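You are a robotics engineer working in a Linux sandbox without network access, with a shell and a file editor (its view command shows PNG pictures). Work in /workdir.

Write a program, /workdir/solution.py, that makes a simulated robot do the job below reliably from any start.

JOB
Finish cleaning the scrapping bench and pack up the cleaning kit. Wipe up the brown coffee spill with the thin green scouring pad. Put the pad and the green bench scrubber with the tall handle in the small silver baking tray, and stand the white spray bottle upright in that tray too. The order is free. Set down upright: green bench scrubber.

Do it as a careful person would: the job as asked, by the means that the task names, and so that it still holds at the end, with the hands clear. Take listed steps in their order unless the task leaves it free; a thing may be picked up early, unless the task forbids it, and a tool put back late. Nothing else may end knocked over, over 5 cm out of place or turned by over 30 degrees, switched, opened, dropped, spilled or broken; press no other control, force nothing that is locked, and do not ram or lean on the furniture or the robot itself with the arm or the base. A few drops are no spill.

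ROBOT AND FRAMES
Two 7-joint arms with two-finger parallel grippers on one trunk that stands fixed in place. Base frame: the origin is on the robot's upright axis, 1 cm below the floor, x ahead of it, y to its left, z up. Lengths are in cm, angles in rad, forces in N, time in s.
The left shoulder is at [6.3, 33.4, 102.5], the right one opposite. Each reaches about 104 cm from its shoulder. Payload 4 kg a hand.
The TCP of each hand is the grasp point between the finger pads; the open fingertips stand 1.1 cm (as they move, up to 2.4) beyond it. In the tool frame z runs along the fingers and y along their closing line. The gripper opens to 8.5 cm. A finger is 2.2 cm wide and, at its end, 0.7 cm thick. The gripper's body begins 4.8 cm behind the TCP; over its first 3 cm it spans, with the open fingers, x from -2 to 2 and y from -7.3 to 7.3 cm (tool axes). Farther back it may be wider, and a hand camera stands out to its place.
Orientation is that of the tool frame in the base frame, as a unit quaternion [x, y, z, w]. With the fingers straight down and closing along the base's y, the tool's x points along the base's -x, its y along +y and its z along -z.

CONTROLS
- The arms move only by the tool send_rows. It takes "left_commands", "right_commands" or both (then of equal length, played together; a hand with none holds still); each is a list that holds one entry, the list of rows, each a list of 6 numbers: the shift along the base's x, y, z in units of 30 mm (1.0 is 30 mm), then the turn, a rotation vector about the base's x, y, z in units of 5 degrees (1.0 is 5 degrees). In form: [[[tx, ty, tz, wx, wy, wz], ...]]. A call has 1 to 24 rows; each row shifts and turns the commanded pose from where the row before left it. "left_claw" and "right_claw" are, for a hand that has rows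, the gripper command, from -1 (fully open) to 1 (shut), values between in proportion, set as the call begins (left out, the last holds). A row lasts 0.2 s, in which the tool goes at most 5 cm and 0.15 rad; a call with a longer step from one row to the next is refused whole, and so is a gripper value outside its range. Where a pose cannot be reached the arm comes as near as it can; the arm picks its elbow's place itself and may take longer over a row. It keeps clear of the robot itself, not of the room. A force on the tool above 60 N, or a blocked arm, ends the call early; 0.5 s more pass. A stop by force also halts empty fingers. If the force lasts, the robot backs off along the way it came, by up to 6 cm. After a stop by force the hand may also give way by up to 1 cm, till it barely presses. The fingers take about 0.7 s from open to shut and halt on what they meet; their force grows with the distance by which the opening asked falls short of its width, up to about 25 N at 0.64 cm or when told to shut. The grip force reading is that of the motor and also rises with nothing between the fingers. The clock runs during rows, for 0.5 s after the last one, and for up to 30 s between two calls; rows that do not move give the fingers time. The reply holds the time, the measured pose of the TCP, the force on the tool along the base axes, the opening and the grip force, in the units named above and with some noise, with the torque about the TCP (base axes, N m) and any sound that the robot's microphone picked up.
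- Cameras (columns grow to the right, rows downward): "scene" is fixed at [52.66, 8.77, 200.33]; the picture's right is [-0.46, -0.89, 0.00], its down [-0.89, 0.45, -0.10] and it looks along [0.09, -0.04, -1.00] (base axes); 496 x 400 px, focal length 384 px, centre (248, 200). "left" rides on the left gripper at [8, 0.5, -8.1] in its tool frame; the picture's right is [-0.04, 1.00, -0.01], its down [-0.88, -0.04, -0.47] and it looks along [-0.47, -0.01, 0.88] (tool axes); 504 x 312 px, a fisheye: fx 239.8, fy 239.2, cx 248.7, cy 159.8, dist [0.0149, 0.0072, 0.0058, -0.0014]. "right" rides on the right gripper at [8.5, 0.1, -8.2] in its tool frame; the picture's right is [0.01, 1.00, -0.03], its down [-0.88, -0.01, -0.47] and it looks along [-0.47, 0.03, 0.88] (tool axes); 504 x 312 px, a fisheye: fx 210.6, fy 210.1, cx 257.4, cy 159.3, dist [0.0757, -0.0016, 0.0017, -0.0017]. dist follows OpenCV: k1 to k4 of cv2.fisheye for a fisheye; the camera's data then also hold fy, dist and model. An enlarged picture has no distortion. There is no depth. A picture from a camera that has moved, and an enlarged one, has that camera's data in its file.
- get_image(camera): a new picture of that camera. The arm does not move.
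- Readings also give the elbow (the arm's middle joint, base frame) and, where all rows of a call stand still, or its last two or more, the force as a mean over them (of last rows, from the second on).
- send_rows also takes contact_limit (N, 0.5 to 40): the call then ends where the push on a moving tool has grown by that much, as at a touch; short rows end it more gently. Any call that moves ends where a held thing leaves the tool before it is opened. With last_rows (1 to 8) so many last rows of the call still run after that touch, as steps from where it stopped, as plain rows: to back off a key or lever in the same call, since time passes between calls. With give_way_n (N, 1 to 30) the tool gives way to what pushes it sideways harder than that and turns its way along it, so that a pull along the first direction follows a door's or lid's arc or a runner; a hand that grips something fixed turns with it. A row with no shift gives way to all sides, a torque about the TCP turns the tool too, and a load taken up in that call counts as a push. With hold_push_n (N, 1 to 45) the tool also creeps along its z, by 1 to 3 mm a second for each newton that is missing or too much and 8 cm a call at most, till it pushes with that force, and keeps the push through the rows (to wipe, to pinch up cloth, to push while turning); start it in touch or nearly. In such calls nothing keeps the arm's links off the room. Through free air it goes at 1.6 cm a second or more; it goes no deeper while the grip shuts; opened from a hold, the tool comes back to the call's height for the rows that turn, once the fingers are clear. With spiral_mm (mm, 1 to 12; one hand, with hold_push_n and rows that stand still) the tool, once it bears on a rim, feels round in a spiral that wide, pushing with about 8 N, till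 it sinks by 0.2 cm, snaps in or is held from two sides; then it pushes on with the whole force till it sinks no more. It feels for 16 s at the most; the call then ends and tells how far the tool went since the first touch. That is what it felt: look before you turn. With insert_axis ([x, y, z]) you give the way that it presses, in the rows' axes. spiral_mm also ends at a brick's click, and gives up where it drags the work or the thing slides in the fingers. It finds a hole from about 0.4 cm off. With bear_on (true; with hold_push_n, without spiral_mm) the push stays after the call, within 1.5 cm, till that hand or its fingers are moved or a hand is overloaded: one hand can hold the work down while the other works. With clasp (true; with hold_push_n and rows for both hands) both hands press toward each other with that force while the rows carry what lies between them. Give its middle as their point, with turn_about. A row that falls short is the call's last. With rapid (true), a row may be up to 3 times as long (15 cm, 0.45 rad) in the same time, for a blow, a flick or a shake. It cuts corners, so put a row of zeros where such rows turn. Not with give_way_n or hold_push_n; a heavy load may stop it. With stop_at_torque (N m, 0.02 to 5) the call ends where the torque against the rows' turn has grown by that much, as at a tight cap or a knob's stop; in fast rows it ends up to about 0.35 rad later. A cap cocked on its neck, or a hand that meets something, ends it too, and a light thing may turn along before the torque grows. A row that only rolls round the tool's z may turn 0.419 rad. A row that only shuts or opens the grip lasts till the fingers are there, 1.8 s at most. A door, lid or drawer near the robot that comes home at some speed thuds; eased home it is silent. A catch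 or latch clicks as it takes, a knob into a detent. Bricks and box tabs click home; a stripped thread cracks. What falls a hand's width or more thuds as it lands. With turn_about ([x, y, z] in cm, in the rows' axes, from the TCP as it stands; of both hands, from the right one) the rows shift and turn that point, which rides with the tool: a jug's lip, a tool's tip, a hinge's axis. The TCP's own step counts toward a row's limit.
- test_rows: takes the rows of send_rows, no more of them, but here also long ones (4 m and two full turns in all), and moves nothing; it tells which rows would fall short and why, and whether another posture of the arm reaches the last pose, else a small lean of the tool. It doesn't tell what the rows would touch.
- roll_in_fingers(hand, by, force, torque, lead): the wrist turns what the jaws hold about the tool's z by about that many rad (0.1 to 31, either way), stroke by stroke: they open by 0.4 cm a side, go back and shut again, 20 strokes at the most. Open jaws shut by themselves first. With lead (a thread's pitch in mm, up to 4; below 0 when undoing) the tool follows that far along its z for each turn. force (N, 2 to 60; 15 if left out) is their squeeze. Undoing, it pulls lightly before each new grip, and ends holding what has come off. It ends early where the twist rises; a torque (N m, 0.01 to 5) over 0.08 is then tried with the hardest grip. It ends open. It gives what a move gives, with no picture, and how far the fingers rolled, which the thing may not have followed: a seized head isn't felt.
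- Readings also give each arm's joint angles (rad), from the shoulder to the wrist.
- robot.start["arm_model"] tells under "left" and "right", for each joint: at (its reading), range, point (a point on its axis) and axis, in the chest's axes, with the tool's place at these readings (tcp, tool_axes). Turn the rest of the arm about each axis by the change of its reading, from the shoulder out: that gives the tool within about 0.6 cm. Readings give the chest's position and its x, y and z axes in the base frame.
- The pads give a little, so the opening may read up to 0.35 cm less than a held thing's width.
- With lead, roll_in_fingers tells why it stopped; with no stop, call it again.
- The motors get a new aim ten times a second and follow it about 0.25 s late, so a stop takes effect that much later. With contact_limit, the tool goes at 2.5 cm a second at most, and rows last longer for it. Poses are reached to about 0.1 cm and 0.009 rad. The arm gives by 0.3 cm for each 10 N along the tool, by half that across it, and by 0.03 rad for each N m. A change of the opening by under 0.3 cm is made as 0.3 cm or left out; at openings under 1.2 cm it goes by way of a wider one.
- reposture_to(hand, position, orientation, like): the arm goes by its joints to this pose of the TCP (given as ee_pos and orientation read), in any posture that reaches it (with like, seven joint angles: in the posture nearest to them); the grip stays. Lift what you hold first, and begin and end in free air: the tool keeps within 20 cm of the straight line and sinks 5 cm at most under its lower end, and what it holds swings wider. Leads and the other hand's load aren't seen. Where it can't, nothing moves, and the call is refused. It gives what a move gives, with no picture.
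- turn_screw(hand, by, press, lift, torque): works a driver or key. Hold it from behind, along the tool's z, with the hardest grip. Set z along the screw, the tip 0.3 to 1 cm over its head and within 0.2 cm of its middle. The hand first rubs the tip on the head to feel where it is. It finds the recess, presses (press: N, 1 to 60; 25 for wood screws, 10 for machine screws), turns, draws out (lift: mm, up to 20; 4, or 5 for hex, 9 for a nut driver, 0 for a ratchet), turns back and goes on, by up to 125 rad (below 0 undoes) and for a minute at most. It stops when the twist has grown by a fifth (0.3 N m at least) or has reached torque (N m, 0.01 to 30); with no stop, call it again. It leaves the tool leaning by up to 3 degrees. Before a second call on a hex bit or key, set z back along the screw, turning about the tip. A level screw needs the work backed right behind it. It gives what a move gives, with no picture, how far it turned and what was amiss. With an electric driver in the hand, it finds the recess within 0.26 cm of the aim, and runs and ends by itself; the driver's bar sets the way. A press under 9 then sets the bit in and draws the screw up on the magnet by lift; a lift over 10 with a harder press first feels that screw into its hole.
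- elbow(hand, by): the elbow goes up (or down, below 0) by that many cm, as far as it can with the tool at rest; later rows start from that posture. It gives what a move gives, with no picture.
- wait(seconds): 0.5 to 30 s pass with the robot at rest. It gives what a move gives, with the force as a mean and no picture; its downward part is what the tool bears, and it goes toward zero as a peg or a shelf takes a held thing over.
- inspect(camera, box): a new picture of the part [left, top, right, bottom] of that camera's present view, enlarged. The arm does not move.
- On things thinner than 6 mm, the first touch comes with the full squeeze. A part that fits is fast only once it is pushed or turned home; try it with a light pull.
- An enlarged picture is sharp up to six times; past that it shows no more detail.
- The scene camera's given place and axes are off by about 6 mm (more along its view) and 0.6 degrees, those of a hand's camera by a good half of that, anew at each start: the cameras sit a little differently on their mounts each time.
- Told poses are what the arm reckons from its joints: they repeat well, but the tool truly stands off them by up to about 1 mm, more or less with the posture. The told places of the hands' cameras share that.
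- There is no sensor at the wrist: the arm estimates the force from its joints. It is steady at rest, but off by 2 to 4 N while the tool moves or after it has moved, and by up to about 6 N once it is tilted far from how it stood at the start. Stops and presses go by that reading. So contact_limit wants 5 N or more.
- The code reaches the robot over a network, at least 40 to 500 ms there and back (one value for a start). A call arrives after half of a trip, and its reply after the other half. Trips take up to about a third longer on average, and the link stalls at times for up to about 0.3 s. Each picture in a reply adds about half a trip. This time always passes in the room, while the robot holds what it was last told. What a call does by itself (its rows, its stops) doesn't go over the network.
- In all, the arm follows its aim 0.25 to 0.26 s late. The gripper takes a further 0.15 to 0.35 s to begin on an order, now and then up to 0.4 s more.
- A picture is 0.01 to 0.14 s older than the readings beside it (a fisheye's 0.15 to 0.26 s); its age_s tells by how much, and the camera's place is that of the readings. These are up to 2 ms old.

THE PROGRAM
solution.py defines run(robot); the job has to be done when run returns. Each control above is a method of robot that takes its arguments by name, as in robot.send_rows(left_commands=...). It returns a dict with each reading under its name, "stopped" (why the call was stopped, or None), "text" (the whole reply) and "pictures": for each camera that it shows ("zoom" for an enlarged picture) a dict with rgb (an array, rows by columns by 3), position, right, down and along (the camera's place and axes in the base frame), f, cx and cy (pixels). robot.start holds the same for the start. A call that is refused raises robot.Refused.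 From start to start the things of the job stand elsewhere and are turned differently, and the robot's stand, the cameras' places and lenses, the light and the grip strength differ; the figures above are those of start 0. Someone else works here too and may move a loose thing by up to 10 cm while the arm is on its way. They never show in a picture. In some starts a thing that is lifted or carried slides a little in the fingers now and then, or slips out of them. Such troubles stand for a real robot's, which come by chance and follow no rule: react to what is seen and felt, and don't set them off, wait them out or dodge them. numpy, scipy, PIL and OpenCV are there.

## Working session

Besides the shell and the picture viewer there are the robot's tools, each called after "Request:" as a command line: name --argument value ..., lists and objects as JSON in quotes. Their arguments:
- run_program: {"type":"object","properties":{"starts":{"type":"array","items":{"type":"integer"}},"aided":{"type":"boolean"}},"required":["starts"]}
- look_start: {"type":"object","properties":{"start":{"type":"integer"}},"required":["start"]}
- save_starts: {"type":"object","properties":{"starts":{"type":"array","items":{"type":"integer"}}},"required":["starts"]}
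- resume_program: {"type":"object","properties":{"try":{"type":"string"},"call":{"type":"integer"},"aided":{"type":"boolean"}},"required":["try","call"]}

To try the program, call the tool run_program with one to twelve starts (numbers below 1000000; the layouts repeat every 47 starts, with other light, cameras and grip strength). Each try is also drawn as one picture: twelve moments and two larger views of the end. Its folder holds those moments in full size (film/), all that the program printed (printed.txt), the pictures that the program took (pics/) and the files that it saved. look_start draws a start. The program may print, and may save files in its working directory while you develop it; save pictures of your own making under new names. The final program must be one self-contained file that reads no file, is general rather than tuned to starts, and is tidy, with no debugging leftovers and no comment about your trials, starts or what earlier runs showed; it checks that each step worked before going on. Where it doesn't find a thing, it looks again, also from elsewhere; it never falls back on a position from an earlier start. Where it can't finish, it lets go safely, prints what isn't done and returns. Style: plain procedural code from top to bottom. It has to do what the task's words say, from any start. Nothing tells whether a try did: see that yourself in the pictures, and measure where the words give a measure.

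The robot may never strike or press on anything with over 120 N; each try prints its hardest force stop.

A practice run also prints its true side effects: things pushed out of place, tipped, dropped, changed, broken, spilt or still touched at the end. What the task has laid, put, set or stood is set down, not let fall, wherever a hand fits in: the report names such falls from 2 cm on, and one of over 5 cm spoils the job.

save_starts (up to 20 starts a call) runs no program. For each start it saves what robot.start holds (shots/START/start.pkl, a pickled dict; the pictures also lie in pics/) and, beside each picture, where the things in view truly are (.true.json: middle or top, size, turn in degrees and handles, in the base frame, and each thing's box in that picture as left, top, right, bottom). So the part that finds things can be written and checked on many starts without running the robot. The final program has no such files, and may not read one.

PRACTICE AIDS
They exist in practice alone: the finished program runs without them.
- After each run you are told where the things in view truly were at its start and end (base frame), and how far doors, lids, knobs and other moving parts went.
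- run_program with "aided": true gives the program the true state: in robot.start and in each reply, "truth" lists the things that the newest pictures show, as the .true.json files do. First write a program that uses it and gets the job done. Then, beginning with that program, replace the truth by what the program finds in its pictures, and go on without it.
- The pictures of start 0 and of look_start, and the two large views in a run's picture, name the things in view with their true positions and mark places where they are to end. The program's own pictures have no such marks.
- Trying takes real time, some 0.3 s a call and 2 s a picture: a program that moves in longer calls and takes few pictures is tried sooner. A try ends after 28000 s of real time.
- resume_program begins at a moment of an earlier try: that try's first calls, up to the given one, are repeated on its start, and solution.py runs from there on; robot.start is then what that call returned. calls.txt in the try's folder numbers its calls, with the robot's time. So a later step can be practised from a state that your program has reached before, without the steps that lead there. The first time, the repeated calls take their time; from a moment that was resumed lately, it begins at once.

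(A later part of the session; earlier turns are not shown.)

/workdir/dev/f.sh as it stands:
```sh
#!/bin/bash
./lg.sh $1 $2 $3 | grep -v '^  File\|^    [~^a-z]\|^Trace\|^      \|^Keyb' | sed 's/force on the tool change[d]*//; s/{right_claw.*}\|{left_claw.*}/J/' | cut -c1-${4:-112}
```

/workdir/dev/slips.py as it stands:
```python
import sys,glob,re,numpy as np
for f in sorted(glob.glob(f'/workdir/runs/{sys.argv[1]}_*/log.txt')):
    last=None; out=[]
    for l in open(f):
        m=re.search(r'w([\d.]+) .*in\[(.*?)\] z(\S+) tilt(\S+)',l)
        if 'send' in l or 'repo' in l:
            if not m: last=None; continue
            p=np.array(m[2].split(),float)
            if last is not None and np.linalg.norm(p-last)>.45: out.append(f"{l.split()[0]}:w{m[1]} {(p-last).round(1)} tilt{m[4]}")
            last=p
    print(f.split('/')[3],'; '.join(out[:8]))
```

```bash
cd /workdir/dev && cat src/60_places.py src/62_carry.py | head -c 29000
```

```text
# ---------------------------------------------------------------- where things can stand

def extent(name, spots, direction):
    """How far a foot reaches from its middle along a bearing."""
    return (np.abs(heading(spots[..., 2] - direction)[..., :2]) * FEET[name]).sum(-1)


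def foot_gap(name, spots, other, other_spots):
    directions = [owner[..., 2] + by for owner in (spots, other_spots) for by in (0, 90)]
    return np.max([np.abs(((spots - other_spots) * heading(direction)).sum(-1)) - extent(name, spots, direction)
                   - extent(other, other_spots, direction) for direction in directions], axis=0)


def offsets_from(pose, spots):
    """How far the spots lie along the x and the y of a level pose."""
    return (spots[..., :2] - pose[:2, 3]) @ pose[:2, :2]


def wall_gaps(world, name, spots):
    """The gaps between a foot in the tray and the tray's nearer end and side."""
    tray = world["poses"]["tray"]
    extents = np.stack([extent(name, spots, spot_of(tray)[2] + by) for by in (0, 90)], -1)
    return TRAY_ROOM - np.abs(offsets_from(tray, spots)) - extents


def over_tray(world, pose):
    tray = world["poses"].get("tray")
    return tray is not None and bool(np.all(np.abs(offsets_from(tray, spot_of(pose))) < TRAY_ROOM))


def stands(world, name):
    """Whether a thing rests level on the bench or on the tray's floor."""
    pose = world["poses"][name]
    return lean(pose) < LEVEL and pose[2, 3] < world["setup"][18] + TRAY_FLOOR + 0.5


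def packed(world, name):
    return stands(world, name) and wall_gaps(world, name, spot_of(world["poses"][name])).min() > -0.8


def packing_cost(world, name, spots):
    """How tight these spots in the tray are, with the best places for the things that are still to come."""
    def tightness(thing, at):
        cost = unease(wall_gaps(world, thing, at), 2.5).sum(-1)
        return cost + sum(unease(foot_gap(thing, at, other, spot_of(world["poses"][other])), 2.5) for other in there)

    there = [other for other in PARTS if other != name and over_tray(world, world["poses"][other])]
    coming = [other for other in PARTS if other != name and other not in there]
    choices = combinations(*[np.arange(18)] * len(coming))
    layout = {name: spots[:, None], **{other: along_walls(world, other, [1.2])[choice, 0]
                                       for other, choice in zip(coming, choices)}}
    cost = sum(tightness(thing, at) for thing, at in layout.items())
    cost = cost + sum(unease(foot_gap(one, layout[one], other, layout[other]), 2.5)
                      for one in layout for other in layout if one < other)
    return 2 * cost.min(1)


def along_walls(world, name, margins):
    """Spots in the tray's corners, by its walls and in its middle, lengthwise and crosswise, at each margin."""
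    tray = world["poses"]["tray"]
    end, side, crosswise, end_margin, side_margin = combinations((-1, 0, 1), (-1, 0, 1), (0, 1), margins, margins)
    x = end * (TRAY_ROOM[0] - np.take(FEET[name], crosswise) - end_margin)
    y = side * (TRAY_ROOM[1] - np.take(FEET[name], 1 - crosswise) - side_margin)
    return spot_of(tray @ frame(np.column_stack([x, y, 0 * x]), turn("z", 90 * crosswise[:, None]))).reshape(18, -1, 3)


def tray_places(world, name):
    """Poses for a thing in the tray, each either way round, and their costs."""
    spots = along_walls(world, name, [0.5, 0.8, 1.2] if name == "pad" else [0.5, 0.8, 1.1, 1.4, 1.8, 2.4])
    costs = packing_cost(world, name, spots.reshape(-1, 3)).reshape(spots.shape[:2])
    chosen = cheapest(costs.min(1), 12)
    spots = spots[chosen, costs.argmin(1)[chosen]]
    return on_bench(world, np.vstack([spots, spots + 180 * UP]), TRAY_FLOOR), np.tile(costs.min(1)[chosen], 2)


def on_edge_grid(world, depths, yaws, step):
    """Poses at these depths behind the bench's edge, all along the stretch of it where the work is."""
    depth, sideways, yaw = combinations(depths, np.arange(*world["stretch"], step), yaws)
    poses = world["poses"]["bench"] @ frame(np.column_stack([depth, sideways, 0 * yaw]), turn("z", yaw[:, None]))
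    return on_bench(world, spot_of(poses))


def foot_crowding(world, name, spots, wanted):
    return sum(unease(foot_gap(name, spots, other, spot_of(world["poses"][other])) - wanted / 6, wanted)
               for other in FEET if other != name)


def bench_places(world, name):
    """Free poses on the bench, off the pad's way and handy for both arms, and their costs."""
    poses = on_edge_grid(world, np.arange(12, 50, 6), np.arange(0, 360, 30), 6)
    spots = spot_of(poses)
    costs = foot_crowding(world, name, spots, 12.0)
    if not packed(world, "pad"):
        pad, bench = spot_of(world["poses"]["pad"]), world["poses"]["bench"]
        via = world["spill"].mean(0) if len(world["spill"]) else pad
        way = dense([pad, via, via - offsets_from(bench, via)[0] * bench[:3, 0]], 3.0)
        costs += unease(length((spots[:, None] - way)[..., :2]).min(1) - 15, 15)
    costs += sum(((length(poses[:, :3, 3] - arm["shoulder"]) - 70) / 12) ** 2 for arm in world["arms"].values())
    chosen = cheapest(costs, 72)
    return poses[chosen], costs[chosen]


# ---------------------------------------------------------------- planning to carry the scrubber and the bottle

def grips_for(name, fallen=False):
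    """Tool poses in a thing's frame from which to hold it, and their costs; a fallen thing is held from more sides."""
    if name == "bottle":
        holds = [(angle, *hold[2:]) for hold in (FALLEN_NECK_HOLDS if fallen else NECK_HOLDS)
                 for angle in np.arange(-180, 180, 7.5) if hold[0] <= abs(angle) <= hold[1]]
        azimuth, height, pitch, short, costs = np.array(holds).T
        grips = backed(frame(height[:, None] * UP, aim(azimuth, pitch)), short[:, None])
    else:
        azimuth, pitch = combinations(np.arange(0, 360, 10), np.arange(-45, 61, 15) if fallen else (8, 20, 35, 50))
        fingers = aim(azimuth, pitch)[:, :, 2]
        closing = np.cross(fingers, HANDLE_AXIS)
        across = length(closing)
        closing /= across[:, None]
        points = HANDLE_TOP - np.interp(across, (0.65, 0.85), (4.0, 6.5))[:, None] * HANDLE_AXIS
        axes = np.stack([np.cross(closing, fingers), closing, fingers], -1)
        grips = backed(frame(points, axes), 1.15 if fallen else 0.2)
        grips, costs = grips[across > 0.65], (((pitch - 20) / 30) ** 2 + 8 * (1 - across))[across > 0.65]
    if fallen:
        return np.concatenate([grips, grips @ frame(rotation=turn("z", 180))]), np.append(costs, costs + 10)
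    return grips, costs


def within_strength(arm, name, joints):
    """The tool poses, nearer to the shoulder if need be, at which the arm can lift what it has gripped."""
    tools = chain(arm, joints)[2]
    lacking = np.maximum(1.0 - spare_torque(arm, joints, WEIGHTS[name]), 0)
    return shifted(tools, 2.4 * lacking[..., None] * heading(bearing(arm["shoulder"] - tools[..., :3, 3])))


def way_out(name, tools):
    """The direction in which a hand leaves a standing thing: backward, but not upward under the bottle's head."""
    back = -tools[..., :3, 2]
    return np.where((name == "bottle") & (back[..., 2:] > 0), heading(bearing(back)), back)


def arrival_costs(world, hand, name, tools, costs):
    """The costs, with those added of holding a thing at these tool poses and of drawing the open hand back."""
    joints, there = stance(world, hand, tools, CLEAR_WIDTH, [name])
    costs = costs + there + unease(spare_torque(world["arms"][hand], joints, WEIGHTS[name]), 2.5)
    chosen, totals = cheapest(costs, 150), np.full(len(tools), 2 * BLOCKED)
    away = shifted(tools[chosen], RETREAT * way_out(name, tools[chosen]))
    totals[chosen] = costs[chosen] + stance(world, hand, away, CLEAR_WIDTH, [name])[1]
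    return totals


def carrying_costs(world, hand, name, joints, ways, grips):
    """The joint angles and the cost at each tool pose of each way, with a thing held in that way's grip."""
    trail, costs = along(world, hand, joints, ways, 3.0, [name])
    carried = ways @ np.linalg.inv(grips)[:, None]
    costs += crowding(world, hand, placed(carried, world["models"][name]["skin"]), 0, [name, "bench", "tray", "pad"])
    return trail, costs + np.clip(4 - offsets_from(world["poses"]["bench"], spot_of(carried))[..., 0], 0, 10)


def plan_way(world, hand, name, joints, grips, costs, places):
    """Of the holds that these joint angles have on a thing, the best one, with its low way to the best place."""
    arm, (poses, place_costs) = world["arms"][hand], places
    hold, place = combinations(np.arange(len(grips)), np.arange(len(poses)))
    starts, ends = chain(arm, joints)[2][hold], poses[place] @ grips[hold]
    costs = costs[hold] + place_costs[place] + np.sqrt(apart(starts, ends))
    chosen = cheapest(arrival_costs(world, hand, name, ends, costs), 16)
    if not len(chosen):
        return None
    chosen, detour = combinations(chosen, np.arange(len(DETOURS)))
    hold, place, starts, ends, costs = (values[chosen] for values in (hold, place, starts, ends, costs))
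    upright = on_bench(world, spot_of(starts @ np.linalg.inv(grips[hold])), CARRYING_HEIGHT) @ grips[hold]
    lifted = shifted(upright, (starts - upright)[:, :3, 3] * (1, 1, 0))
    over = at_height(ends, lifted[:, 2:3, 3])
    aside = DETOURS[detour, :1] * heading(DETOURS[detour, 1])
    stops = shifted(between(lifted, over, 5)[:, [0, 3, 4]], aside[:, None] * [[1], [1], [0]])
    stops = np.concatenate([lifted[:, None], stops], 1)
    ways = np.concatenate([lifted[:, None], between(stops[:, :-1], stops[:, 1:], 10).reshape(-1, 30, 4, 4)], 1)
    trail, way_costs = carrying_costs(world, hand, name, joints[hold], ways, grips[hold])
    way_costs += unease(spare_torque(arm, trail, WEIGHTS[name]) + 0.5, 1.5)
    leaving = shifted(ends[:, None], np.linspace(0, RETREAT * way_out(name, ends), 4, axis=1))
    costs += way_costs[:, 1:].max(1) + 2 * way_costs[:, 1:].mean(1) + DETOURS[detour, 0] / 6
    costs += along(world, hand, trail[:, -1], leaving, CLEAR_WIDTH, [name])[1].max(1)
    best = costs.argmin()
    plan = {"cost": costs[best], "hold": hold[best], "place": poses[place[best]], "stops": stops[best]}
    return plan if plan["cost"] < BLOCKED else None


def best_plan(plans):
    return min(filter(None, plans), key=lambda plan: plan["cost"], default=None)


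def approaches(world, hand, name, grips, liking):
    """For each hold on a thing: the joint angles in front of it and at it, and the cost of closing in.

    After troubles in a row, chance enters the costs so that other holds get their turn.
    """
    tools, width = world["poses"][name] @ grips, CLEAR_WIDTH
    joints, costs = stance(world, hand, backed(tools, STAND_OFF), width)
    trail, entering = along(world, hand, joints, between(backed(tools, STAND_OFF), tools, 4), width, [name])
    costs += liking + entering.max(1) + 3 * np.sqrt(np.abs(joints - joints_now(world, hand)).max(1))
    return joints, trail[:, -1], costs + RANDOM.uniform(0, 15 * max(world["troubles"] - 1, 0), len(costs))


def plan_carry(world, name, places):
    """The hand, hold and way that bring a thing to one of the places best, or None."""
    (grips, liking), plans = grips_for(name), []
    tools = world["poses"][name] @ grips
    for hand in HANDS:
        joints, gripping, costs = approaches(world, hand, name, grips, liking)
        drawn = within_strength(world["arms"][hand], name, gripping)
        trail, drawing = along(world, hand, gripping, between(tools, drawn, 2), 3.0, [name])
        distance = length((drawn - tools)[:, :3, 3])
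        drawing = drawing.max(1) + foot_crowding(world, name, spot_of(drawn @ np.linalg.inv(grips)), 3.0)
        costs += distance + (distance > 0.5) * drawing
        chosen = cheapest(costs, 50)
        if len(chosen) and len(places[0]):
            plan = plan_way(world, hand, name, trail[chosen, -1], grips[chosen], costs[chosen], places)
            best = plan and chosen[plan["hold"]]
            plans.append(plan and {**plan, "name": name, "hand": hand, "joints": joints[best], "grip": grips[best]})
    return best_plan(plans)


def supposing(world, name, pose):
    return {**world, "poses": {**world["poses"], name: pose}}


def stopovers(world, name, goals):
    """Free poses on the bench from which a hand can take a thing on to one of the goals, and their costs."""
    (poses, costs), (grips, liking) = bench_places(world, name), grips_for(name)
    onward = np.full(len(poses), BLOCKED)
    for hand in HANDS:
        arriving = arrival_costs(world, hand, name, (goals[0][:, None] @ grips).reshape(-1, 4, 4),
                                 (goals[1][:, None] + liking).ravel()).reshape(-1, len(grips)).min(0, initial=BLOCKED)
        for grip in cheapest(arriving, 8):
            onward = np.minimum(onward, arrival_costs(world, hand, name, poses @ grips[grip], arriving[grip]))
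    return poses, costs + onward


def plan_packing(world, name, goals):
    """The best way to carry a thing to one of the goals, if need be with a stop for taking a new hold; or None."""
    plan = plan_carry(world, name, goals)
    if plan:
        return {**plan, "places": tray_places, "goal": plan["place"]}
    poses, costs = stopovers(world, name, goals)
    for _ in range(3):
        plan = plan_carry(world, name, (poses, costs))
        if plan is None:
            break
        onward = plan_carry(supposing(world, name, plan["place"]), name, goals)
        if onward:
            return {**plan, "cost": plan["cost"] + onward["cost"], "places": bench_places, "goal": onward["place"]}
        costs = costs + BLOCKED * (apart(poses, plan["place"]) < 12)
    return None


def plan_both(world):
    """The best first carry when both tall things are still to be packed, counting what it leaves for the second."""
    plans = []
    for first, second in (TALL, TALL[::-1]):
        poses, costs = tray_places(world, first)
        for _ in range(4):
            plan = plan_packing(world, first, (poses, costs))
            if plan is None or plans and plan["cost"] + 25 > best_plan(plans)["cost"]:
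                break
            costs = costs + BLOCKED * (length((poses - plan["goal"])[:, :3, 3]) < 4)
            later = supposing(world, first, plan["goal"])
            rest = plan_packing(later, second, tray_places(later, second))
            plans.append({**plan, "cost": plan["cost"] + (rest["cost"] if rest else BLOCKED)})
    return best_plan(plans)


def low_path(world, name, goal, count):
    """Poses that lead a thing to a goal while its lowest point stays down."""
    pose, skin = world["poses"][name], world["models"][name]["skin"]
    poses, floor = between(pose, goal, count), placed(pose, skin)[:, 2].min() + 0.6
    return shifted(poses, (floor - placed(poses, skin)[..., 2].min(-1))[..., None] * UP)


def raising_goals(world, name, shoulder):
    """Poses to which a fallen thing can be brought, upright or else only nearer to a shoulder, and their costs."""
    pose, skin = world["poses"][name], world["models"][name]["skin"]
    swing, drawn = combinations(np.arange(-150, 151, 30), (0, 6, 12, 20, 28))
    shift = drawn[:, None] * heading(bearing(shoulder - pose[:3, 3]))
    neck = frame(placed(pose, [15 * UP])[0])
    upright = on_bench(world, spot_of(pose) + shift + swing[:, None] * UP)
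    lying = neck @ frame(shift, turn("z", swing[:, None] / 3)) @ np.linalg.inv(neck) @ pose
    goals = np.concatenate([upright, lying[drawn > 0]])
    costs = np.append(np.abs(swing) / 20 + drawn / 2, (150 + np.abs(swing) / 10 - 2 * drawn)[drawn > 0])
    swept = placed(low_path(world, name, goals, 8), skin)
    brushing = unease(box_gaps(world, "tray", swept).min((0, 3)) - 1.0, 2.0)
    brushing = worsening(brushing).max(1) + brushing[:, -1]
    depth = offsets_from(world["poses"]["bench"], swept[:, -1].mean(1))[:, 0]
    return goals, costs + (np.append(drawn, drawn[drawn > 0]) > 0) * (brushing + unease(depth - 8, 8))


def plan_raising(world, name):
    """The hand, hold and goal with which a fallen thing is best stood up again or drawn nearer, or None."""
    (grips, liking), plans = grips_for(name, fallen=True), []
    grazing = supposing(world, "bench", shifted(world["poses"]["bench"], -1.1 * UP))
    for hand, arm in world["arms"].items():
        joints, gripping, costs = approaches(grazing, hand, name, grips, liking)
        goals, goal_costs = raising_goals(world, name, arm["shoulder"])
        hold, goal = combinations(cheapest(costs, 12), cheapest(goal_costs, len(goals)))
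        if len(hold):
            ways = low_path(world, name, goals[goal], 10) @ grips[hold, None]
            trail, way_costs = carrying_costs(grazing, hand, name, gripping[hold], ways, grips[hold])
            lifting = unease(spare_torque(arm, trail[:, -1], WEIGHTS[name]), 2.5) * (goals[goal, 2, 2] > 0.99)
            costs = costs[hold] + goal_costs[goal] + worsening(way_costs).max(1) + way_costs[:, 3:].max(1) + lifting
            plans += [{"cost": costs[best], "name": name, "hand": hand, "joints": joints[hold[best]],
                       "grip": grips[hold[best]], "place": goals[goal[best]]} for best in cheapest(costs, 1)]
    return best_plan(plans)


# ---------------------------------------------------------------- carrying the scrubber and the bottle

def holding(world):
    load = world["load"]
    return bool(load) and opening(world, load["hand"]) > HELD_WIDTHS[load["name"]][0]


def shut_on(robot, world, hand, name, pose):
    """Shut the jaws on a thing at this pose; tells whether they hold it."""
    least, most = HELD_WIDTHS[name]
    if least < set_jaws(robot, world, hand, 0.0) < most:
        world["load"] = {"hand": hand, "name": name, "grip": np.linalg.inv(pose) @ tool_now(world, hand)}
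    return bool(world["load"])


def touch_down(robot, world, hand, tool, force):
    """Lower the hand to about this pose, till it bears on something; gives how far above the pose that is."""
    move(robot, world, hand, shifted(tool, 1.3 * UP), step=0.7)
    for _ in range(2):
        move(robot, world, hand, shifted(tool, -1.0 * UP), step=0.25, contact_limit=force)
        above = (tool_now(world, hand) - tool)[2, 3]
        if above < 0.5:
            break
    return above


def draw_back(robot, world, hand, name, way):
    """Draw the open hand back this way and tell whether the thing stays; if it comes along, it is put back."""
    start, pose = tool_now(world, hand), world["poses"][name]
    for distance in (3.5, RETREAT):
        move(robot, world, hand, shifted(start, distance * way), step=distance / 7)
        views = take_views(robot, world, ("scene", hand))
        accept(world, name, fit_freely(world, name, [pose, shifted(pose, distance * way)], views), 0.3)
        if (world["poses"][name] @ np.linalg.inv(pose) @ start - start)[:3, 3] @ way > distance / 2:
            move(robot, world, hand, start, step=0.7)
            world["poses"][name] = pose
            return False
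    return True


def let_go(robot, world):
    """Leave a held thing where it rests.

    Wide jaws can hook the bottle's trigger and a rising hand its head, so the jaws open little and leave level.
    """
    load, world["load"] = world["load"], {}
    hand, name = load["hand"], load["name"]
    tool, width = tool_now(world, hand), opening(world, hand)
    world["poses"][name] = tool @ np.linalg.inv(load["grip"])
    under_head = name == "bottle" and lean(world["poses"][name]) < 45 and load["grip"][2, 3] < 27.5
    way = way_out(name, tool) if under_head else -tool[:3, 2]
    sinking = np.clip(load["grip"][2, 3] - 19.4, 0, 1.2)
    for wider, lower in RELEASES:
        set_jaws(robot, world, hand, min(width + wider, OPEN))
        move(robot, world, hand, shifted(tool, -(sinking + lower) * under_head * UP), step=0.5)
        if draw_back(robot, world, hand, name, way):
            return
    move(robot, world, hand, shifted(tool, RETREAT * way), step=0.5)
    raise RuntimeError(f"the {name} clings to the fingers")


def at_fingers(world):
    """Whether the load is the bottle, and that more or less upright within touch of the fingers."""
    name, tool = world["load"]["name"], tool_now(world, world["load"]["hand"])
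    return name == "bottle" and lean(world["poses"][name]) < 45 and box_gaps(world, name, tool[:3, 3]).min() < 3.5


def set_upright(robot, world):
    """Let a bottle that hangs or leans at the fingertips down on its foot."""
    load, hand, name = world["load"], world["load"]["hand"], world["load"]["name"]
    for _ in range(3):
        pose, tool = world["poses"][name], tool_now(world, hand)
        upright = on_bench(world, spot_of(pose), TRAY_FLOOR * over_tray(world, pose))
        righting = (upright @ np.linalg.inv(pose) @ tool - tool)[:3, 3]
        if not at_fingers(world) or length(righting) < 0.8:
            return
        sinking = max(clearance(world, name, pose) - clearance(world, name, upright), 0)
        for shift in (-sinking * UP, righting):
            move(robot, world, hand, shifted(tool, shift), step=0.4, contact_limit=15)
        load["grip"] = np.linalg.inv(upright) @ tool_now(world, hand)
        look(robot, world, name)


def favouring(world, plan):
    """The places that a plan chose from, as they are now, with a liking for the one it chose."""
    poses, costs = plan["places"](world, plan["name"])
    return poses, costs + np.minimum(3 * apart(poses, plan["place"]), 50)


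def take_hold(robot, world, plan):
    """Close in on a thing in steps, with a look after each since it may have been moved, and grip it."""
    name, hand = plan["name"], plan["hand"]
    lift_fingers(robot, world)
    set_jaws(robot, world, hand, CLEAR_WIDTH)
    reach_out(robot, world, hand, plan["joints"])
    stand_off = tool_now(world, hand)
    require(look(robot, world, name, FEET), f"the {name} is out of sight")
    require(apart(backed(world["poses"][name] @ plan["grip"], STAND_OFF), stand_off) < 2.5, f"the {name} has moved")
    for distance, tolerance in ((5.0, 2.0), (0.0, 1.3)):
        move(robot, world, hand, backed(world["poses"][name] @ plan["grip"], distance), step=1.0, contact_limit=12)
        if not (look(robot, world, name, cameras=("scene", hand))
                and apart(backed(world["poses"][name] @ plan["grip"], distance), tool_now(world, hand)) < tolerance):
            move(robot, world, hand, stand_off)
            raise RuntimeError(f"the {name} is not where it was")
    if not shut_on(robot, world, hand, name, world["poses"][name]):
        set_jaws(robot, world, hand, CLEAR_WIDTH)
        move(robot, world, hand, stand_off, step=1.0)
        raise RuntimeError(f"the jaws missed the {name}")


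def check_hold(robot, world):
    """See how the load sits in the fingers; a bottle that is about to leave them is put down, if there is room."""
    load, name = world["load"], world["load"]["name"]
    require(holding(world), f"the {name} slipped out of the fingers")
    require(look(robot, world, name, FEET), f"the {name} is out of sight")
    at_tips = at_fingers(world) and length(load["grip"][:2, 3]) > 2.1
    if at_tips and foot_crowding(world, name, spot_of(world["poses"][name]), 1.0) < BLOCKED:
        set_upright(robot, world)
        let_go(robot, world)
        raise RuntimeError("the bottle slid to the fingertips")


def lift(robot, world):
    """Lift the held thing; where it is too heavy at arm's length, it is first drawn nearer."""
    hand, name = world["load"]["hand"], world["load"]["name"]
    arm, height = world["arms"][hand], tool_now(world, hand)[2, 3]
    for _ in range(3):
        drawn = within_strength(arm, name, joints_now(world, hand))
        if apart(drawn, tool_now(world, hand)) > 0.7:
            move(robot, world, hand, shifted(tool_now(world, hand), UP), step=0.5)
            move(robot, world, hand, at_height(drawn, tool_now(world, hand)[2, 3]), step=0.5)
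            check_hold(robot, world)
        move(robot, world, hand, at_height(drawn, height + CARRYING_HEIGHT), step=0.7)
        if not holding(world) or tool_now(world, hand)[2, 3] > height + CARRYING_HEIGHT - 1.0:
            return
        arm["torque"] -= 1.0 + max(spare_torque(arm, joints_now(world, hand), WEIGHTS[name]), 0)
    raise RuntimeError(f"the {hand} arm does not lift the {name}")


def set_down(robot, world, plan):
    """Carry the held thing to its place, seeing every so often that it hangs right, and stand it there."""
    load, hand, name = world["load"], world["load"]["hand"], world["load"]["name"]
    for count in range(14):
        check_hold(robot, world)
        way = plan_way(world, hand, name, joints_now(world, hand)[None], load["grip"][None], np.zeros(1),
                       favouring(world, plan))
        require(way, f"there is no way to carry the {name}")
        tool, stops, over = tool_now(world, hand), way["stops"], way["stops"][-1]
        if apart(over, tool) > 1.5 + count / 6:
            stops = [tool, at_height(tool, max(tool[2, 3], stops[0, 2, 3])), *stops]
            path = np.concatenate(list(map(steps, stops[:-1], stops[1:], (0.7, 0.7, 2.0, 2.0, 2.0))))
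            follow(robot, world, hand, np.array_split(path, len(path) // ROWS_BETWEEN_LOOKS + 1)[0])
            continue
        move(robot, world, hand, over, step=0.7)
        above = touch_down(robot, world, hand, way["place"] @ load["grip"], 5)
        require(holding(world), f"the {name} slipped out of the fingers")
        if above < 0.7 or look(robot, world, name) and stands(world, name):
            let_go(robot, world)
            return
        move(robot, world, hand, over, step=0.7)
    raise RuntimeError(f"the {name} does not come down on its place")


def carry(robot, world, plan):
    take_hold(robot, world, plan)
    lift(robot, world)
    set_down(robot, world, plan)


def set_aside(robot, world, names):
    """Carry the first of these things that a hand can take to a free place on the bench."""
    plan = next(filter(None, (plan_carry(world, name, bench_places(world, name)) for name in names)), None)
    require(plan, f"no hand can take the {names[0]}")
    carry(robot, world, {**plan, "places": bench_places})


def stand_up(robot, world, names):
    """Stand one of these fallen things up on the bench, or draw it nearer for that."""
    plan = best_plan([plan_raising(world, name) for name in names])
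    require(plan, f"no hand can raise the {names[0]}")
    take_hold(robot, world, plan)
    name, hand, grip = plan["name"], plan["hand"], world["load"]["grip"]
    follow(robot, world, hand, low_path(world, name, plan["place"], 48) @ grip)
    if lean(plan["place"]) < LEVEL:
        set_down(robot, world, {**plan, "places": bench_places})
    else:
        move(robot, world, hand, shifted(tool_now(world, hand), -0.4 * UP))
        let_go(robot, world)


def pack_tall(robot, world, names):
    """Bring one of these things on toward the tray; if the other tall one bars that, it is taken out again."""
    plan = plan_both(world) if len(names) == 2 else plan_packing(world, names[0], tray_places(world, names[0]))
    if plan:
        carry(robot, world, plan)
    else:
        set_aside(robot, world, RANDOM.permutation([name for name in TALL if [name] != names]).tolist())
```

```bash
cd /workdir/dev && cat src/60_places.py src/62_carry.py | tail -c +29001; cat src/90_run.py
```

```text
# ---------------------------------------------------------------- the job

def first_world(start):
    """What is known before anything has been looked for."""
    scene = start["pictures"]["scene"]
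    camera, axis = np.array(scene["position"]), np.array(scene["along"])
    middle = camera + axis * (USUAL_BENCH_HEIGHT - camera[2]) / axis[2]
    return {"readings": start, "arms": {hand: read_arm(start, hand) for hand in HANDS},
            "lookouts": {hand: np.array(start[hand + "_joint angles"]) for hand in HANDS},
            "working": "right", "pressing": None, "load": {}, "troubles": 0, "models": build_models(),
            "greys": {}, "setup": np.append(np.zeros(18), USUAL_BENCH_HEIGHT), "doubt": np.diag(SETUP_SPREAD ** 2),
            "scene camera": camera, "middle": middle + 8 * (UP + heading(bearing(middle))),
            "poses": {"robot": frame()}, "spill": None}


def note_stretch(world):
    """Note the stretch of the bench's edge along which its top is known to be in use for this job."""
    bench = world["poses"]["bench"]
    if "marks" not in world:
        world["marks"] = np.array([spot_of(world["poses"][name]) for name in FEET]
                                  + [world["spill"].mean(0) + side * bench[:3, 1] for side in (-22, 22)])
    sideways = offsets_from(bench, world["marks"])[:, 1]
    world["stretch"] = sideways.min(), sideways.max()


def step_away(robot, world):
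    """Take a hand that has lost its load away from it; the bottle may still hang or lean on the fingers."""
    hand, name = world["load"]["hand"], world["load"]["name"]
    world["readings"] = robot.wait(seconds=SETTLING_TIME)
    look(robot, world, name)
    set_upright(robot, world)
    if at_fingers(world):
        let_go(robot, world)
        return
    world["load"], directions = {}, np.vstack([UP, heading(np.arange(0, 360, 45))])
    ways = shifted(tool_now(world, hand), np.arange(1, 9)[:, None] * directions[:, None])
    costs = along(world, hand, np.tile(joints_now(world, hand), (len(ways), 1)), ways, opening(world, hand))[1]
    follow(robot, world, hand, ways[costs.sum(1).argmin()], contact_limit=12)


def free_hands(robot, world):
    """After a trouble, put down what a hand still holds."""
    load = world["load"]
    load["troubles"] = load.get("troubles", 0) + 1
    if not holding(world):
        step_away(robot, world)
    elif load["troubles"] > 2:
        move(robot, world, load["hand"], shifted(tool_now(world, load["hand"]), -30 * UP), step=0.5, contact_limit=7)
        let_go(robot, world)
    elif load["name"] == "pad":
        lay_pad(robot, world)
    else:
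        places = tray_places if load["troubles"] == 1 and packed(world, "pad") else bench_places
        set_down(robot, world, {"name": load["name"], "places": places, "place": world["poses"][load["name"]]})


def left_to_do(world):
    undone = ["spill"] if len(world["spill"]) else []
    return undone + [name for name in ("pad", *TALL) if not packed(world, name)]


def next_step(robot, world, undone):
    fallen = [name for name in TALL if lean(world["poses"][name]) > FALLEN]
    if fallen:
        stand_up(robot, world, fallen)
    elif "spill" in undone:
        wipe_spill(robot, world)
    elif "pad" in undone or not all(len(tray_places(world, name)[0]) for name in undone):
        pack_pad(robot, world)
    else:
        pack_tall(robot, world, undone)


def run(robot):
    world = first_world(robot.start)
    undone, failed_surveys = ["spill", "pad", *TALL], 0
    for attempt in range(ROUNDS):
        try:
            if world["load"]:
                free_hands(robot, world)
            stand_back(robot, world, LOOKOUT_SIDE if attempt < 2 else None)
            missing = survey(robot, world)
            failed_surveys = failed_surveys + 1 if missing else 0
            require(not missing, "not found: " + ", ".join(missing))
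            note_stretch(world)
            undone = left_to_do(world)
            if not undone or attempt >= ROUNDS - 4:
                break
            next_step(robot, world, undone)
            world["troubles"] = 0
        except (RuntimeError, robot.Refused) as trouble:
            print("Trouble:", trouble)
            world["troubles"] += 1
            if failed_surveys > 1:
                break
    for name in undone:
        print("Not done:", "the spill is not wiped up" if name == "spill" else f"the {name} is not packed in the tray")
    if not undone:
        print("Done: the spill is wiped up and the kit stands in the tray.")
```

```bash
cd /workdir/dev && cat again.py; cat lg.sh; ./f.sh 027_start67 0 900 150 | grep -B22 -A14 Trouble | head -120
```

```text
_LIMIT = 1100
_n = {"out": [], "rounds": 0}
def wipe_spill(robot, world):
    world["spill"] = world["spill"][:0]
_left, _next, _bench = left_to_do, next_step, bench_places
def left_to_do(world):
    u = _left(world)
    if not u and _n["rounds"] < 2 and _D["t"] < 700:
        _n["rounds"] += 1; _n["out"] = list(TALL)
    return u or (["bottle"] if _n["out"] else [])
def next_step(robot, world, undone):
    _n["out"] = [n for n in _n["out"] if packed(world, n)]
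    if not _n["out"] or any(lean(world["poses"][n]) > FALLEN for n in TALL): return _next(robot, world, undone)
    def bench_places(world, name):
        p, c = _bench(world, name); return p, c + RANDOM.uniform(0, 30, len(c)) * (not world["load"])
    plan = next(filter(None, (plan_carry(world, n, bench_places(world, n)) for n in _n["out"])))
    carry(robot, world, {**plan, "places": bench_places})
#!/bin/sh
# lg.sh run from to : compact log (drops side locates that are fine and idle repostures)
python - "$@" <<'P'
import sys,re,glob
f=glob.glob(f'/workdir/runs/{sys.argv[1]}/log.txt')[0]; a,b=(int(sys.argv[2]),int(sys.argv[3])) if len(sys.argv)>3 else (0,9999)
first=False; out=[]; last={}
for l in open(f):
    p=l.split()
    if not p or not p[0].isdigit(): print(l.rstrip()); continue
    if not a<=int(p[0])<=b: continue
    if p[2]=='views': first=True; v=p[3]; continue
    if p[2] in('pad','tray','scrubber','bottle'):
        m=re.search(r'err \[(.*?)\] yaw (\S+)',l); bad='NOT' in l or not m or max(abs(float(x)) for x in m[1].split())>.7 or abs(float(m[2]))>3
        if first or bad: print('   ',v,' '.join(p[2:]).replace('lean 0.0/0','').replace('OK ',''))
        first=False; continue
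    if p[2]=='repo':
        pos=[round(float(x)) for x in re.search(r'\[(.*?)\]',l)[1].split()]
        if last.get(p[3])!=pos or 'stop' in l: print(p[0],'repo',p[3],*pos,l[l.index('stop'):].strip() if 'stop' in l else '')
        last[p[3]]=pos; continue
    print(p[0],re.sub(r'stopped in row (\d+) \(\w+ hand\): the ',r'STOP\1 ',' '.join(p[2:])).replace("contact_limit","cl").replace("'",""))
P
315 repo l 36 78 124 
316 repo l 42 41 123 
317 send l 1 [41.8 40.8 123.4] F[-2 1 -2] w6.05 J
317 survey
    #63 pad m0.75 [61.3 23.8 -75.1] err [-0.1 -0.2 0.1] yaw -0.1 
320 take_hold
321 repo l 48 18 121 
322 repo l 47 5 123 
323 repo l 58 -18 110 
    #64 scrubber m0.69 [58.1 -28.3 156.9] err [-0.2 -0.1 0.2] yaw -0.1 
327 send l 8 [60.6 -25.3 106.7] F[-2 1 -1] w6.05 {cl: 12}
    #65 scrubber m0.74 [58.2 -28.3 157.0] err [-0.1 -0.1 0.2] yaw -0.0 
330 send l 5 [61.9 -29.8 105.0] F[-4 2 -3] w6.05 {cl: 12}
    #66 scrubber m0.73 [58.2 -28.4 157.0] err [-0.1 -0.2 0.2] yaw -0.0 
333 send l 1 [62.0 -29.8 105.1] F[-4 2 -2] w2.16 J
334 send l 7 [62.0 -29.8 109.5] F[-3 1 -3] w2.16 in[-5.1 1.6 -1.1] z14.5 tilt0
334 set_down
    #67 scrubber m0.67 [58.1 -28.4 155.2] err [-0.2 -0.0 0.3] yaw -1.8 lean 0.7/0
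338 send l 11 [57.4 -12.5 109.4] F[-2 -0 -4] w2.16 in[-5.5 2.2 2.9] z12.8 tilt17
    #68 scrubber m0.60 [56.5 -16.8 -160.9] err [-0.3 -0.1 0.3] yaw 0.1 lean 16.5/17
342 send l 13 [52.9 -0.5 110.5] F[-2 2 -4] w2.16 in[-6.4 2.1 3.1] z13.6 tilt4
    #69 scrubber m0.63 [48.5 -2.7 -159.7] err [-0.1 -0.1 0.3] yaw 0.3 lean 3.6/3
345 PRINT Trouble: there is no way to carry the scrubber
345 set_down
    #70 scrubber m0.63 [48.5 -2.7 -159.7] err [-0.1 -0.2 0.3] yaw 0.3 lean 3.6/3
348 PRINT Trouble: there is no way to carry the scrubber
348 set_down
    #71 scrubber m0.62 [48.5 -2.7 -159.6] err [-0.1 -0.2 0.3] yaw 0.4 lean 3.6/3
352 send l 10 [66.3 -0.9 111.1] F[-1 1 -2] w2.16 in[-6.5 2.1 3.1] z14.3 tilt0
    #72 scrubber m0.59 [61.6 -3.6 -144.2] err [-0.1 -0.3 0.1] yaw 0.8 lean 0.4/0
356 send l 1 [66.3 -0.9 111.2] F[-1 1 -3] w2.16 in[-6.4 2.1 3.2] z14.4 tilt0
357 send l 5 [66.4 -1.0 108.0] F[-3 0 -2] w2.16 in[-6.4 2.1 3.1] z11.3 tilt0
358 send l 10 [66.4 -0.9 106.8] F[-1 0 -1] w2.16 {cl: 5} STOP9  in[-6.5 2.1 3.1] z10.0 tilt0
358 let_go
359 send l 1 [66.4 -0.9 106.8] F[-1 -0 -1] w3.72 J
360 send l 1 [66.4 -0.9 106.8] F[-1 -0 -1] w3.72
361 send l 8 [64.9 1.5 108.9] F[-0 -0 -2] w3.72
364 send l 5 [62.2 5.9 112.8] F[-2 1 -2] w3.72
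    #74 scrubber m0.70 [61.8 -3.5 -144.8] err [-0.1 -0.1 0.5] yaw 0.2 
367 repo l 42 41 123 
```

```bash
cd /workdir/dev && for s in 3 71; do echo == $s; ./f.sh 027_start$s 0 900 140 | grep -B12 -A12 Trouble | head -60; done; python slips.py 027
```

```text
== 3
347 repo l 52 -3 136 
348 repo l 54 -16 135 
349 repo l 29 -39 110 
    #65 scrubber m0.71 [35.4 -47.5 47.4] err [-0.1 0.0 -0.1] yaw 0.4 
353 send l 8 [31.0 -46.0 107.0] F[-1 2 1] w6.03 {cl: 12}
    #66 scrubber m0.74 [35.3 -47.4 47.4] err [-0.2 0.1 -0.0] yaw 0.4 
356 send l 5 [32.5 -50.3 105.3] F[-1 1 3] w6.03 {cl: 12}
    #67 scrubber m0.69 [35.3 -47.4 47.2] err [-0.2 0.1 -0.0] yaw 0.2 
359 send l 1 [32.4 -50.3 105.4] F[-2 1 3] w2.16 J
360 send l 7 [32.4 -50.3 109.8] F[2 2 -0] w2.16 in[-5.3 -2.3 2.5] z13.5 tilt11
360 set_down
    #68 scrubber m0.56 [35.9 -51.9 20.8] err [-0.2 0.2 0.1] yaw 0.8 lean 11.8/11
363 PRINT Trouble: there is no way to carry the scrubber
363 set_down
    #69 scrubber m0.57 [35.9 -51.9 20.7] err [-0.2 0.2 0.1] yaw 0.7 lean 11.7/11
366 PRINT Trouble: there is no way to carry the scrubber
366 set_down
    #70 scrubber m0.57 [35.9 -51.9 20.7] err [-0.2 0.2 0.1] yaw 0.7 lean 11.8/11
370 send l 8 [35.6 -52.6 110.4] F[1 2 -1] w2.16 in[-5.3 -2.3 2.4] z14.4 tilt0
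    #71 scrubber m0.60 [39.6 -51.4 18.0] err [-0.2 0.1 0.1] yaw 1.0 lean 0.5/0
374 send l 1 [35.5 -52.6 110.5] F[1 0 -1] w2.16 in[-5.4 -2.2 2.4] z14.5 tilt1
375 send l 5 [35.5 -52.5 107.4] F[0 0 -0] w2.16 in[-5.3 -2.2 2.4] z11.4 tilt0
376 send l 10 [35.5 -52.5 106.2] F[0 2 1] w2.16 {cl: 5} STOP10  in[-5.3 -2.3 2.4] z10.2 tilt0
376 let_go
377 send l 1 [35.5 -52.5 106.2] F[0 1 -0] w3.75 J
378 send l 1 [35.5 -52.5 106.2] F[-1 0 -1] w3.75
379 send l 7 [34.8 -49.5 107.9] F[1 0 -1] w3.75
382 send l 5 [33.0 -44.2 111.1] F[0 -1 0] w3.75
== 71
68 repo l 36 -17 92 
    #11 pad m0.61 [48.4 -23.2 154.3] err [-0.1 -0.1 0.1] yaw 0.3 
72 send l 5 [40.3 -19.3 91.9] F[-0 0 -2] w3.77
73 send l 5 [42.5 -20.3 91.8] F[-0 1 -2] w3.77 {cl: 9}
74 send l 1 [42.5 -20.3 91.8] F[-0 1 -3] w0.44 J
75 send l 9 [42.5 -20.3 100.8] F[1 0 -2] w0.44 in[0.1 -0.0 6.6] z9.4 tilt0
76 send l 3 [46.1 -22.0 101.8] F[-1 0 -1] w0.44 in[0.1 -0.0 6.6] z10.4 tilt0
76 lay_pad
    #12 pad m0.70 [52.0 -25.0 -25.7] err [-0.1 -0.2 0.1] yaw 0.3 
80 repo l 60 -1 108 
81 repo l 64 1 109 
82 repo l 64 14 108 stopped (left hand): the held thing left the tool; the comma in[0.5 -8.0 16.2] z0.3 tilt0
82 PRINT Trouble: the left arm was stopped on its way
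82 step_away
83 wait r [50.9 -32.6 128.8] F[-2 0 -1] w8.02 {seconds: 1.5} in[0.8 -8.0 16.2] z0.3 tilt0
    #13 pad NOT FOUND m0.08 [68.9 11.3 -23.3] err [-1.9 2.5 12.1] yaw -2.3 lean 41.2/0
86 set_upright
87 send l 8 [64.5 13.5 115.9] F[2 -1 -3] w0.00 {cl: 12}
88 repo l 65 48 122 
89 repo l 49 40 116 
90 repo l 43 40 128 
91 send l 1 [42.9 39.8 128.5] F[2 -1 -2] w5.98 J
91 survey
    #14 pad m0.73 [71.0 8.7 -21.4] err [-0.1 -0.1 0.1] yaw -0.4 
94 pack_pad
027_start10 76:w0.43 [-0.   0.   0.6] tilt50; 111:w2.16 [-2.3 -0.5 -3.3] tilt16; 365:w2.95 [-0.5  0.   0. ] tilt3
027_start3 89:w0.45 [0.9 0.  0.3] tilt33; 91:w0.45 [0.3 0.1 0.6] tilt50
027_start49 185:w0.00 [-2.7  0.5  3.6] tilt15; 292:w2.97 [-0.5  0.  -0.2] tilt0
027_start53 316:w0.00 [-12.4  13.   18.6] tilt93
027_start58 73:w0.44 [-0.5  0.1  0.5] tilt50; 242:w3.44 [-0.8 -1.  -1.7] tilt13
027_start67 109:w2.96 [-0.7  0.   0.1] tilt1; 212:w3.23 [-1.6 -0.1  0.4] tilt3; 213:w3.19 [-0.1  0.  -1.1] tilt2; 338:w2.16 [-0.4  0.6  4. ] tilt17; 342:w2.16 [-0.9 -0.1  0.2] tilt4
027_start71 82:w0.00 [ 0.4 -8.   9.6] tilt0; 302:w2.99 [-0.5  0.1  0.1] tilt0
027_start96 149:w2.96 [-0.4  0.2  0.1] tilt6; 154:w0.00 [0.  0.2 3.4] tilt4; 155:w0.00 [-0.1  0.3 -0.4] tilt6; 156:w0.00 [ 0.5 -1.2 -0.2] tilt6; 167:w0.00 [ 0.1 -0.4  0.2] tilt0; 263:w2.96 [-0.5  0.1  0. ] tilt3; 396:w2.16 [-0.4 -0.1  0.2] tilt4
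```

```bash
cd /workdir/dev && for s in 49 53 96; do echo == $s; ./f.sh 027_start$s 0 900 130 | grep -B7 -A16 Trouble | head -45; done
```

```text
== 49
177 send l 5 [63.9 -8.2 110.6] F[5 4 -6] w6.05 {cl: 12}
    #33 bottle m0.64 [64.1 -8.2 149.9] err [-0.1 -0.1 0.0] yaw -1.1 
180 send l 1 [63.9 -8.1 110.6] F[5 5 -5] w3.04 J
181 send l 7 [63.9 -8.1 115.0] F[5 5 -15] w3.04 in[-5.5 0.0 1.7] z17.8 tilt0
181 set_down
    #34 bottle m0.70 [64.5 -8.3 150.1] err [-0.0 -0.1 -0.1] yaw -0.9 lean 0.7/0
185 send l 13 [70.2 -5.8 114.7] F[6 6 -7] w0.00 STOP6 held thing left the tool; in[-8.2 0.5 5.3] z14.1 tilt15
185 PRINT Trouble: the bottle slipped out of the fingers
185 step_away
186 wait r [47.1 -27.2 128.5] F[2 -1 -4] w6.05 {seconds: 1.5} in[-9.3 -3.0 4.2] z13.4 tilt1
    #35 bottle m0.78 [72.9 -3.6 99.3] err [-0.1 -0.2 0.1] yaw 1.3 lean 0.3/0
189 set_upright
189 let_go
190 send l 1 [70.1 -5.9 114.8] F[4 4 -6] w1.56 J
191 send l 3 [70.1 -5.8 113.8] F[3 4 -4] w1.61
192 MOVED bottle [-0.5 -0.1 -0.1] 0
192 send l 8 [66.7 -5.1 113.8] F[7 4 -6] w1.61
195 send l 5 [60.2 -3.5 113.8] F[6 2 -5] w1.61
    #37 bottle m0.75 [72.8 -3.5 98.6] err [-0.0 -0.1 0.0] yaw 0.6 lean 0.1/0
198 repo l 48 3 112 
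199 repo l 52 25 117 
200 repo l 48 41 127 
201 send l 1 [48.2 41.0 127.2] F[6 0 -3] w6.05 J
201 survey
== 53
308 send l 6 [66.4 -6.4 110.3] F[2 3 -0] w6.03 {cl: 12}
    #60 bottle m0.67 [66.5 -6.6 151.5] err [0.1 -0.1 -0.0] yaw -0.5 
311 send l 1 [66.4 -6.3 110.3] F[2 2 0] w3.04 J
312 send l 7 [66.4 -6.4 114.7] F[3 3 -10] w3.04 in[-5.4 -0.2 1.4] z17.9 tilt0
312 set_down
    #61 bottle m0.73 [66.5 -6.8 151.3] err [-0.0 -0.0 -0.0] yaw -0.7 lean 0.3/0
316 send l 11 [71.8 -6.1 115.0] F[1 1 -0] w0.00 STOP7 held thing left the tool; in[-17.8 12.8 20.0] z2.7 tilt93
316 PRINT Trouble: the bottle slipped out of the fingers
316 step_away
317 wait r [43.2 -34.1 128.4] F[1 2 1] w6.00 {seconds: 1.5} in[-17.8 12.6 19.9] z2.7 tilt91
    #62 bottle m0.67 [76.5 -13.3 170.0] err [-0.1 -0.1 0.1] yaw 0.0 lean 90.3/91
320 set_upright
321 send l 8 [66.1 -0.4 115.0] F[2 2 -1] w0.00 {cl: 12}
322 repo l 50 35 124 
323 send l 1 [49.5 35.0 123.5] F[2 3 -2] w5.97 J
323 survey
    #63 pad m0.74 [53.4 20.0 -82.1] err [-0.0 0.0 -0.1] yaw -0.1 
326 stand_up
326 take_hold
327 repo r 40 -49 121 
328 repo r 38 -50 113 
329 repo r 71 -40 105 
    #64 bottle m0.66 [76.4 -13.3 170.0] err [-0.2 -0.1 0.2] yaw 0.0 lean 90.3/91
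333 send r 8 [72.1 -35.1 98.9] F[2 0 2] w6.00 {cl: 12}
== 96
    #28 bottle m0.50 [78.9 -20.0 140.3] err [0.2 -1.0 -0.1] yaw -0.7 lean 3.0/3
149 send r 11 [64.0 -13.9 116.4] F[-4 -1 -7] w2.96 in[-6.1 0.2 0.7] z17.7 tilt6
    #29 bottle m0.52 [64.5 -14.0 119.3] err [-0.0 -0.8 -0.1] yaw -0.7 lean 0.9/6
153 send r 1 [64.1 -13.9 116.7] F[-5 -2 -7] w2.96 in[-6.1 0.1 0.7] z18.0 tilt5
154 send r 5 [64.0 -14.0 113.5] F[-4 1 -5] w0.00 in[-6.1 0.3 4.1] z14.6 tilt4
155 send r 10 [64.1 -14.0 112.8] F[-3 1 0] w0.00 {cl: 5} STOP6  in[-6.2 0.6 3.7] z13.8 tilt6
156 send r 7 [64.0 -14.1 112.0] F[-5 1 4] w0.00 {cl: 5} STOP4 held thing left the tool; in[-5.7 -0.6 3.5] z13.6 tilt6
156 PRINT Trouble: the bottle slipped out of the fingers
156 step_away
157 wait r [64.0 -14.1 112.0] F[-5 -0 4] w0.00 {seconds: 1.5} in[-5.7 -0.5 3.5] z13.6 tilt6
    #30 bottle m0.49 [66.2 -14.0 106.5] err [-0.3 -0.0 0.3] yaw 9.5 lean 3.2/6
160 set_upright
161 send r 1 [64.0 -14.0 111.8] F[-4 0 4] w0.00 {cl: 15} in[-5.5 -0.6 3.6] z13.6 tilt6
162 send r 3 [63.0 -14.3 111.5] F[-4 -0 2] w0.00 {cl: 15} in[-5.2 -0.8 3.7] z13.6 tilt3
    #31 bottle m0.70 [65.7 -14.4 97.0] err [-0.2 -0.2 0.1] yaw 0.0 lean 3.0/3
166 send r 1 [63.0 -14.3 111.4] F[-4 -0 2] w0.00 {cl: 15} in[-5.1 -0.8 3.7] z13.6 tilt3
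167 send r 3 [62.0 -14.7 111.2] F[-3 -0 1] w0.00 {cl: 15} in[-5.0 -1.2 3.9] z13.5 tilt0
    #32 bottle m0.70 [65.7 -14.5 97.1] err [-0.2 -0.2 0.1] yaw 0.1 lean 1.1/0
170 let_go
171 send r 1 [62.0 -14.7 111.2] F[-4 -0 0] w1.60 J
172 send r 1 [62.0 -14.7 111.2] F[-4 -0 0] w1.60
173 send r 8 [58.8 -13.5 111.2] F[-4 -2 1] w1.60
176 send r 5 [52.6 -11.4 111.2] F[-2 1 3] w1.60
    #34 bottle m0.74 [65.7 -14.2 97.2] err [-0.2 -0.1 0.1] yaw 0.2 lean 0.5/0
```

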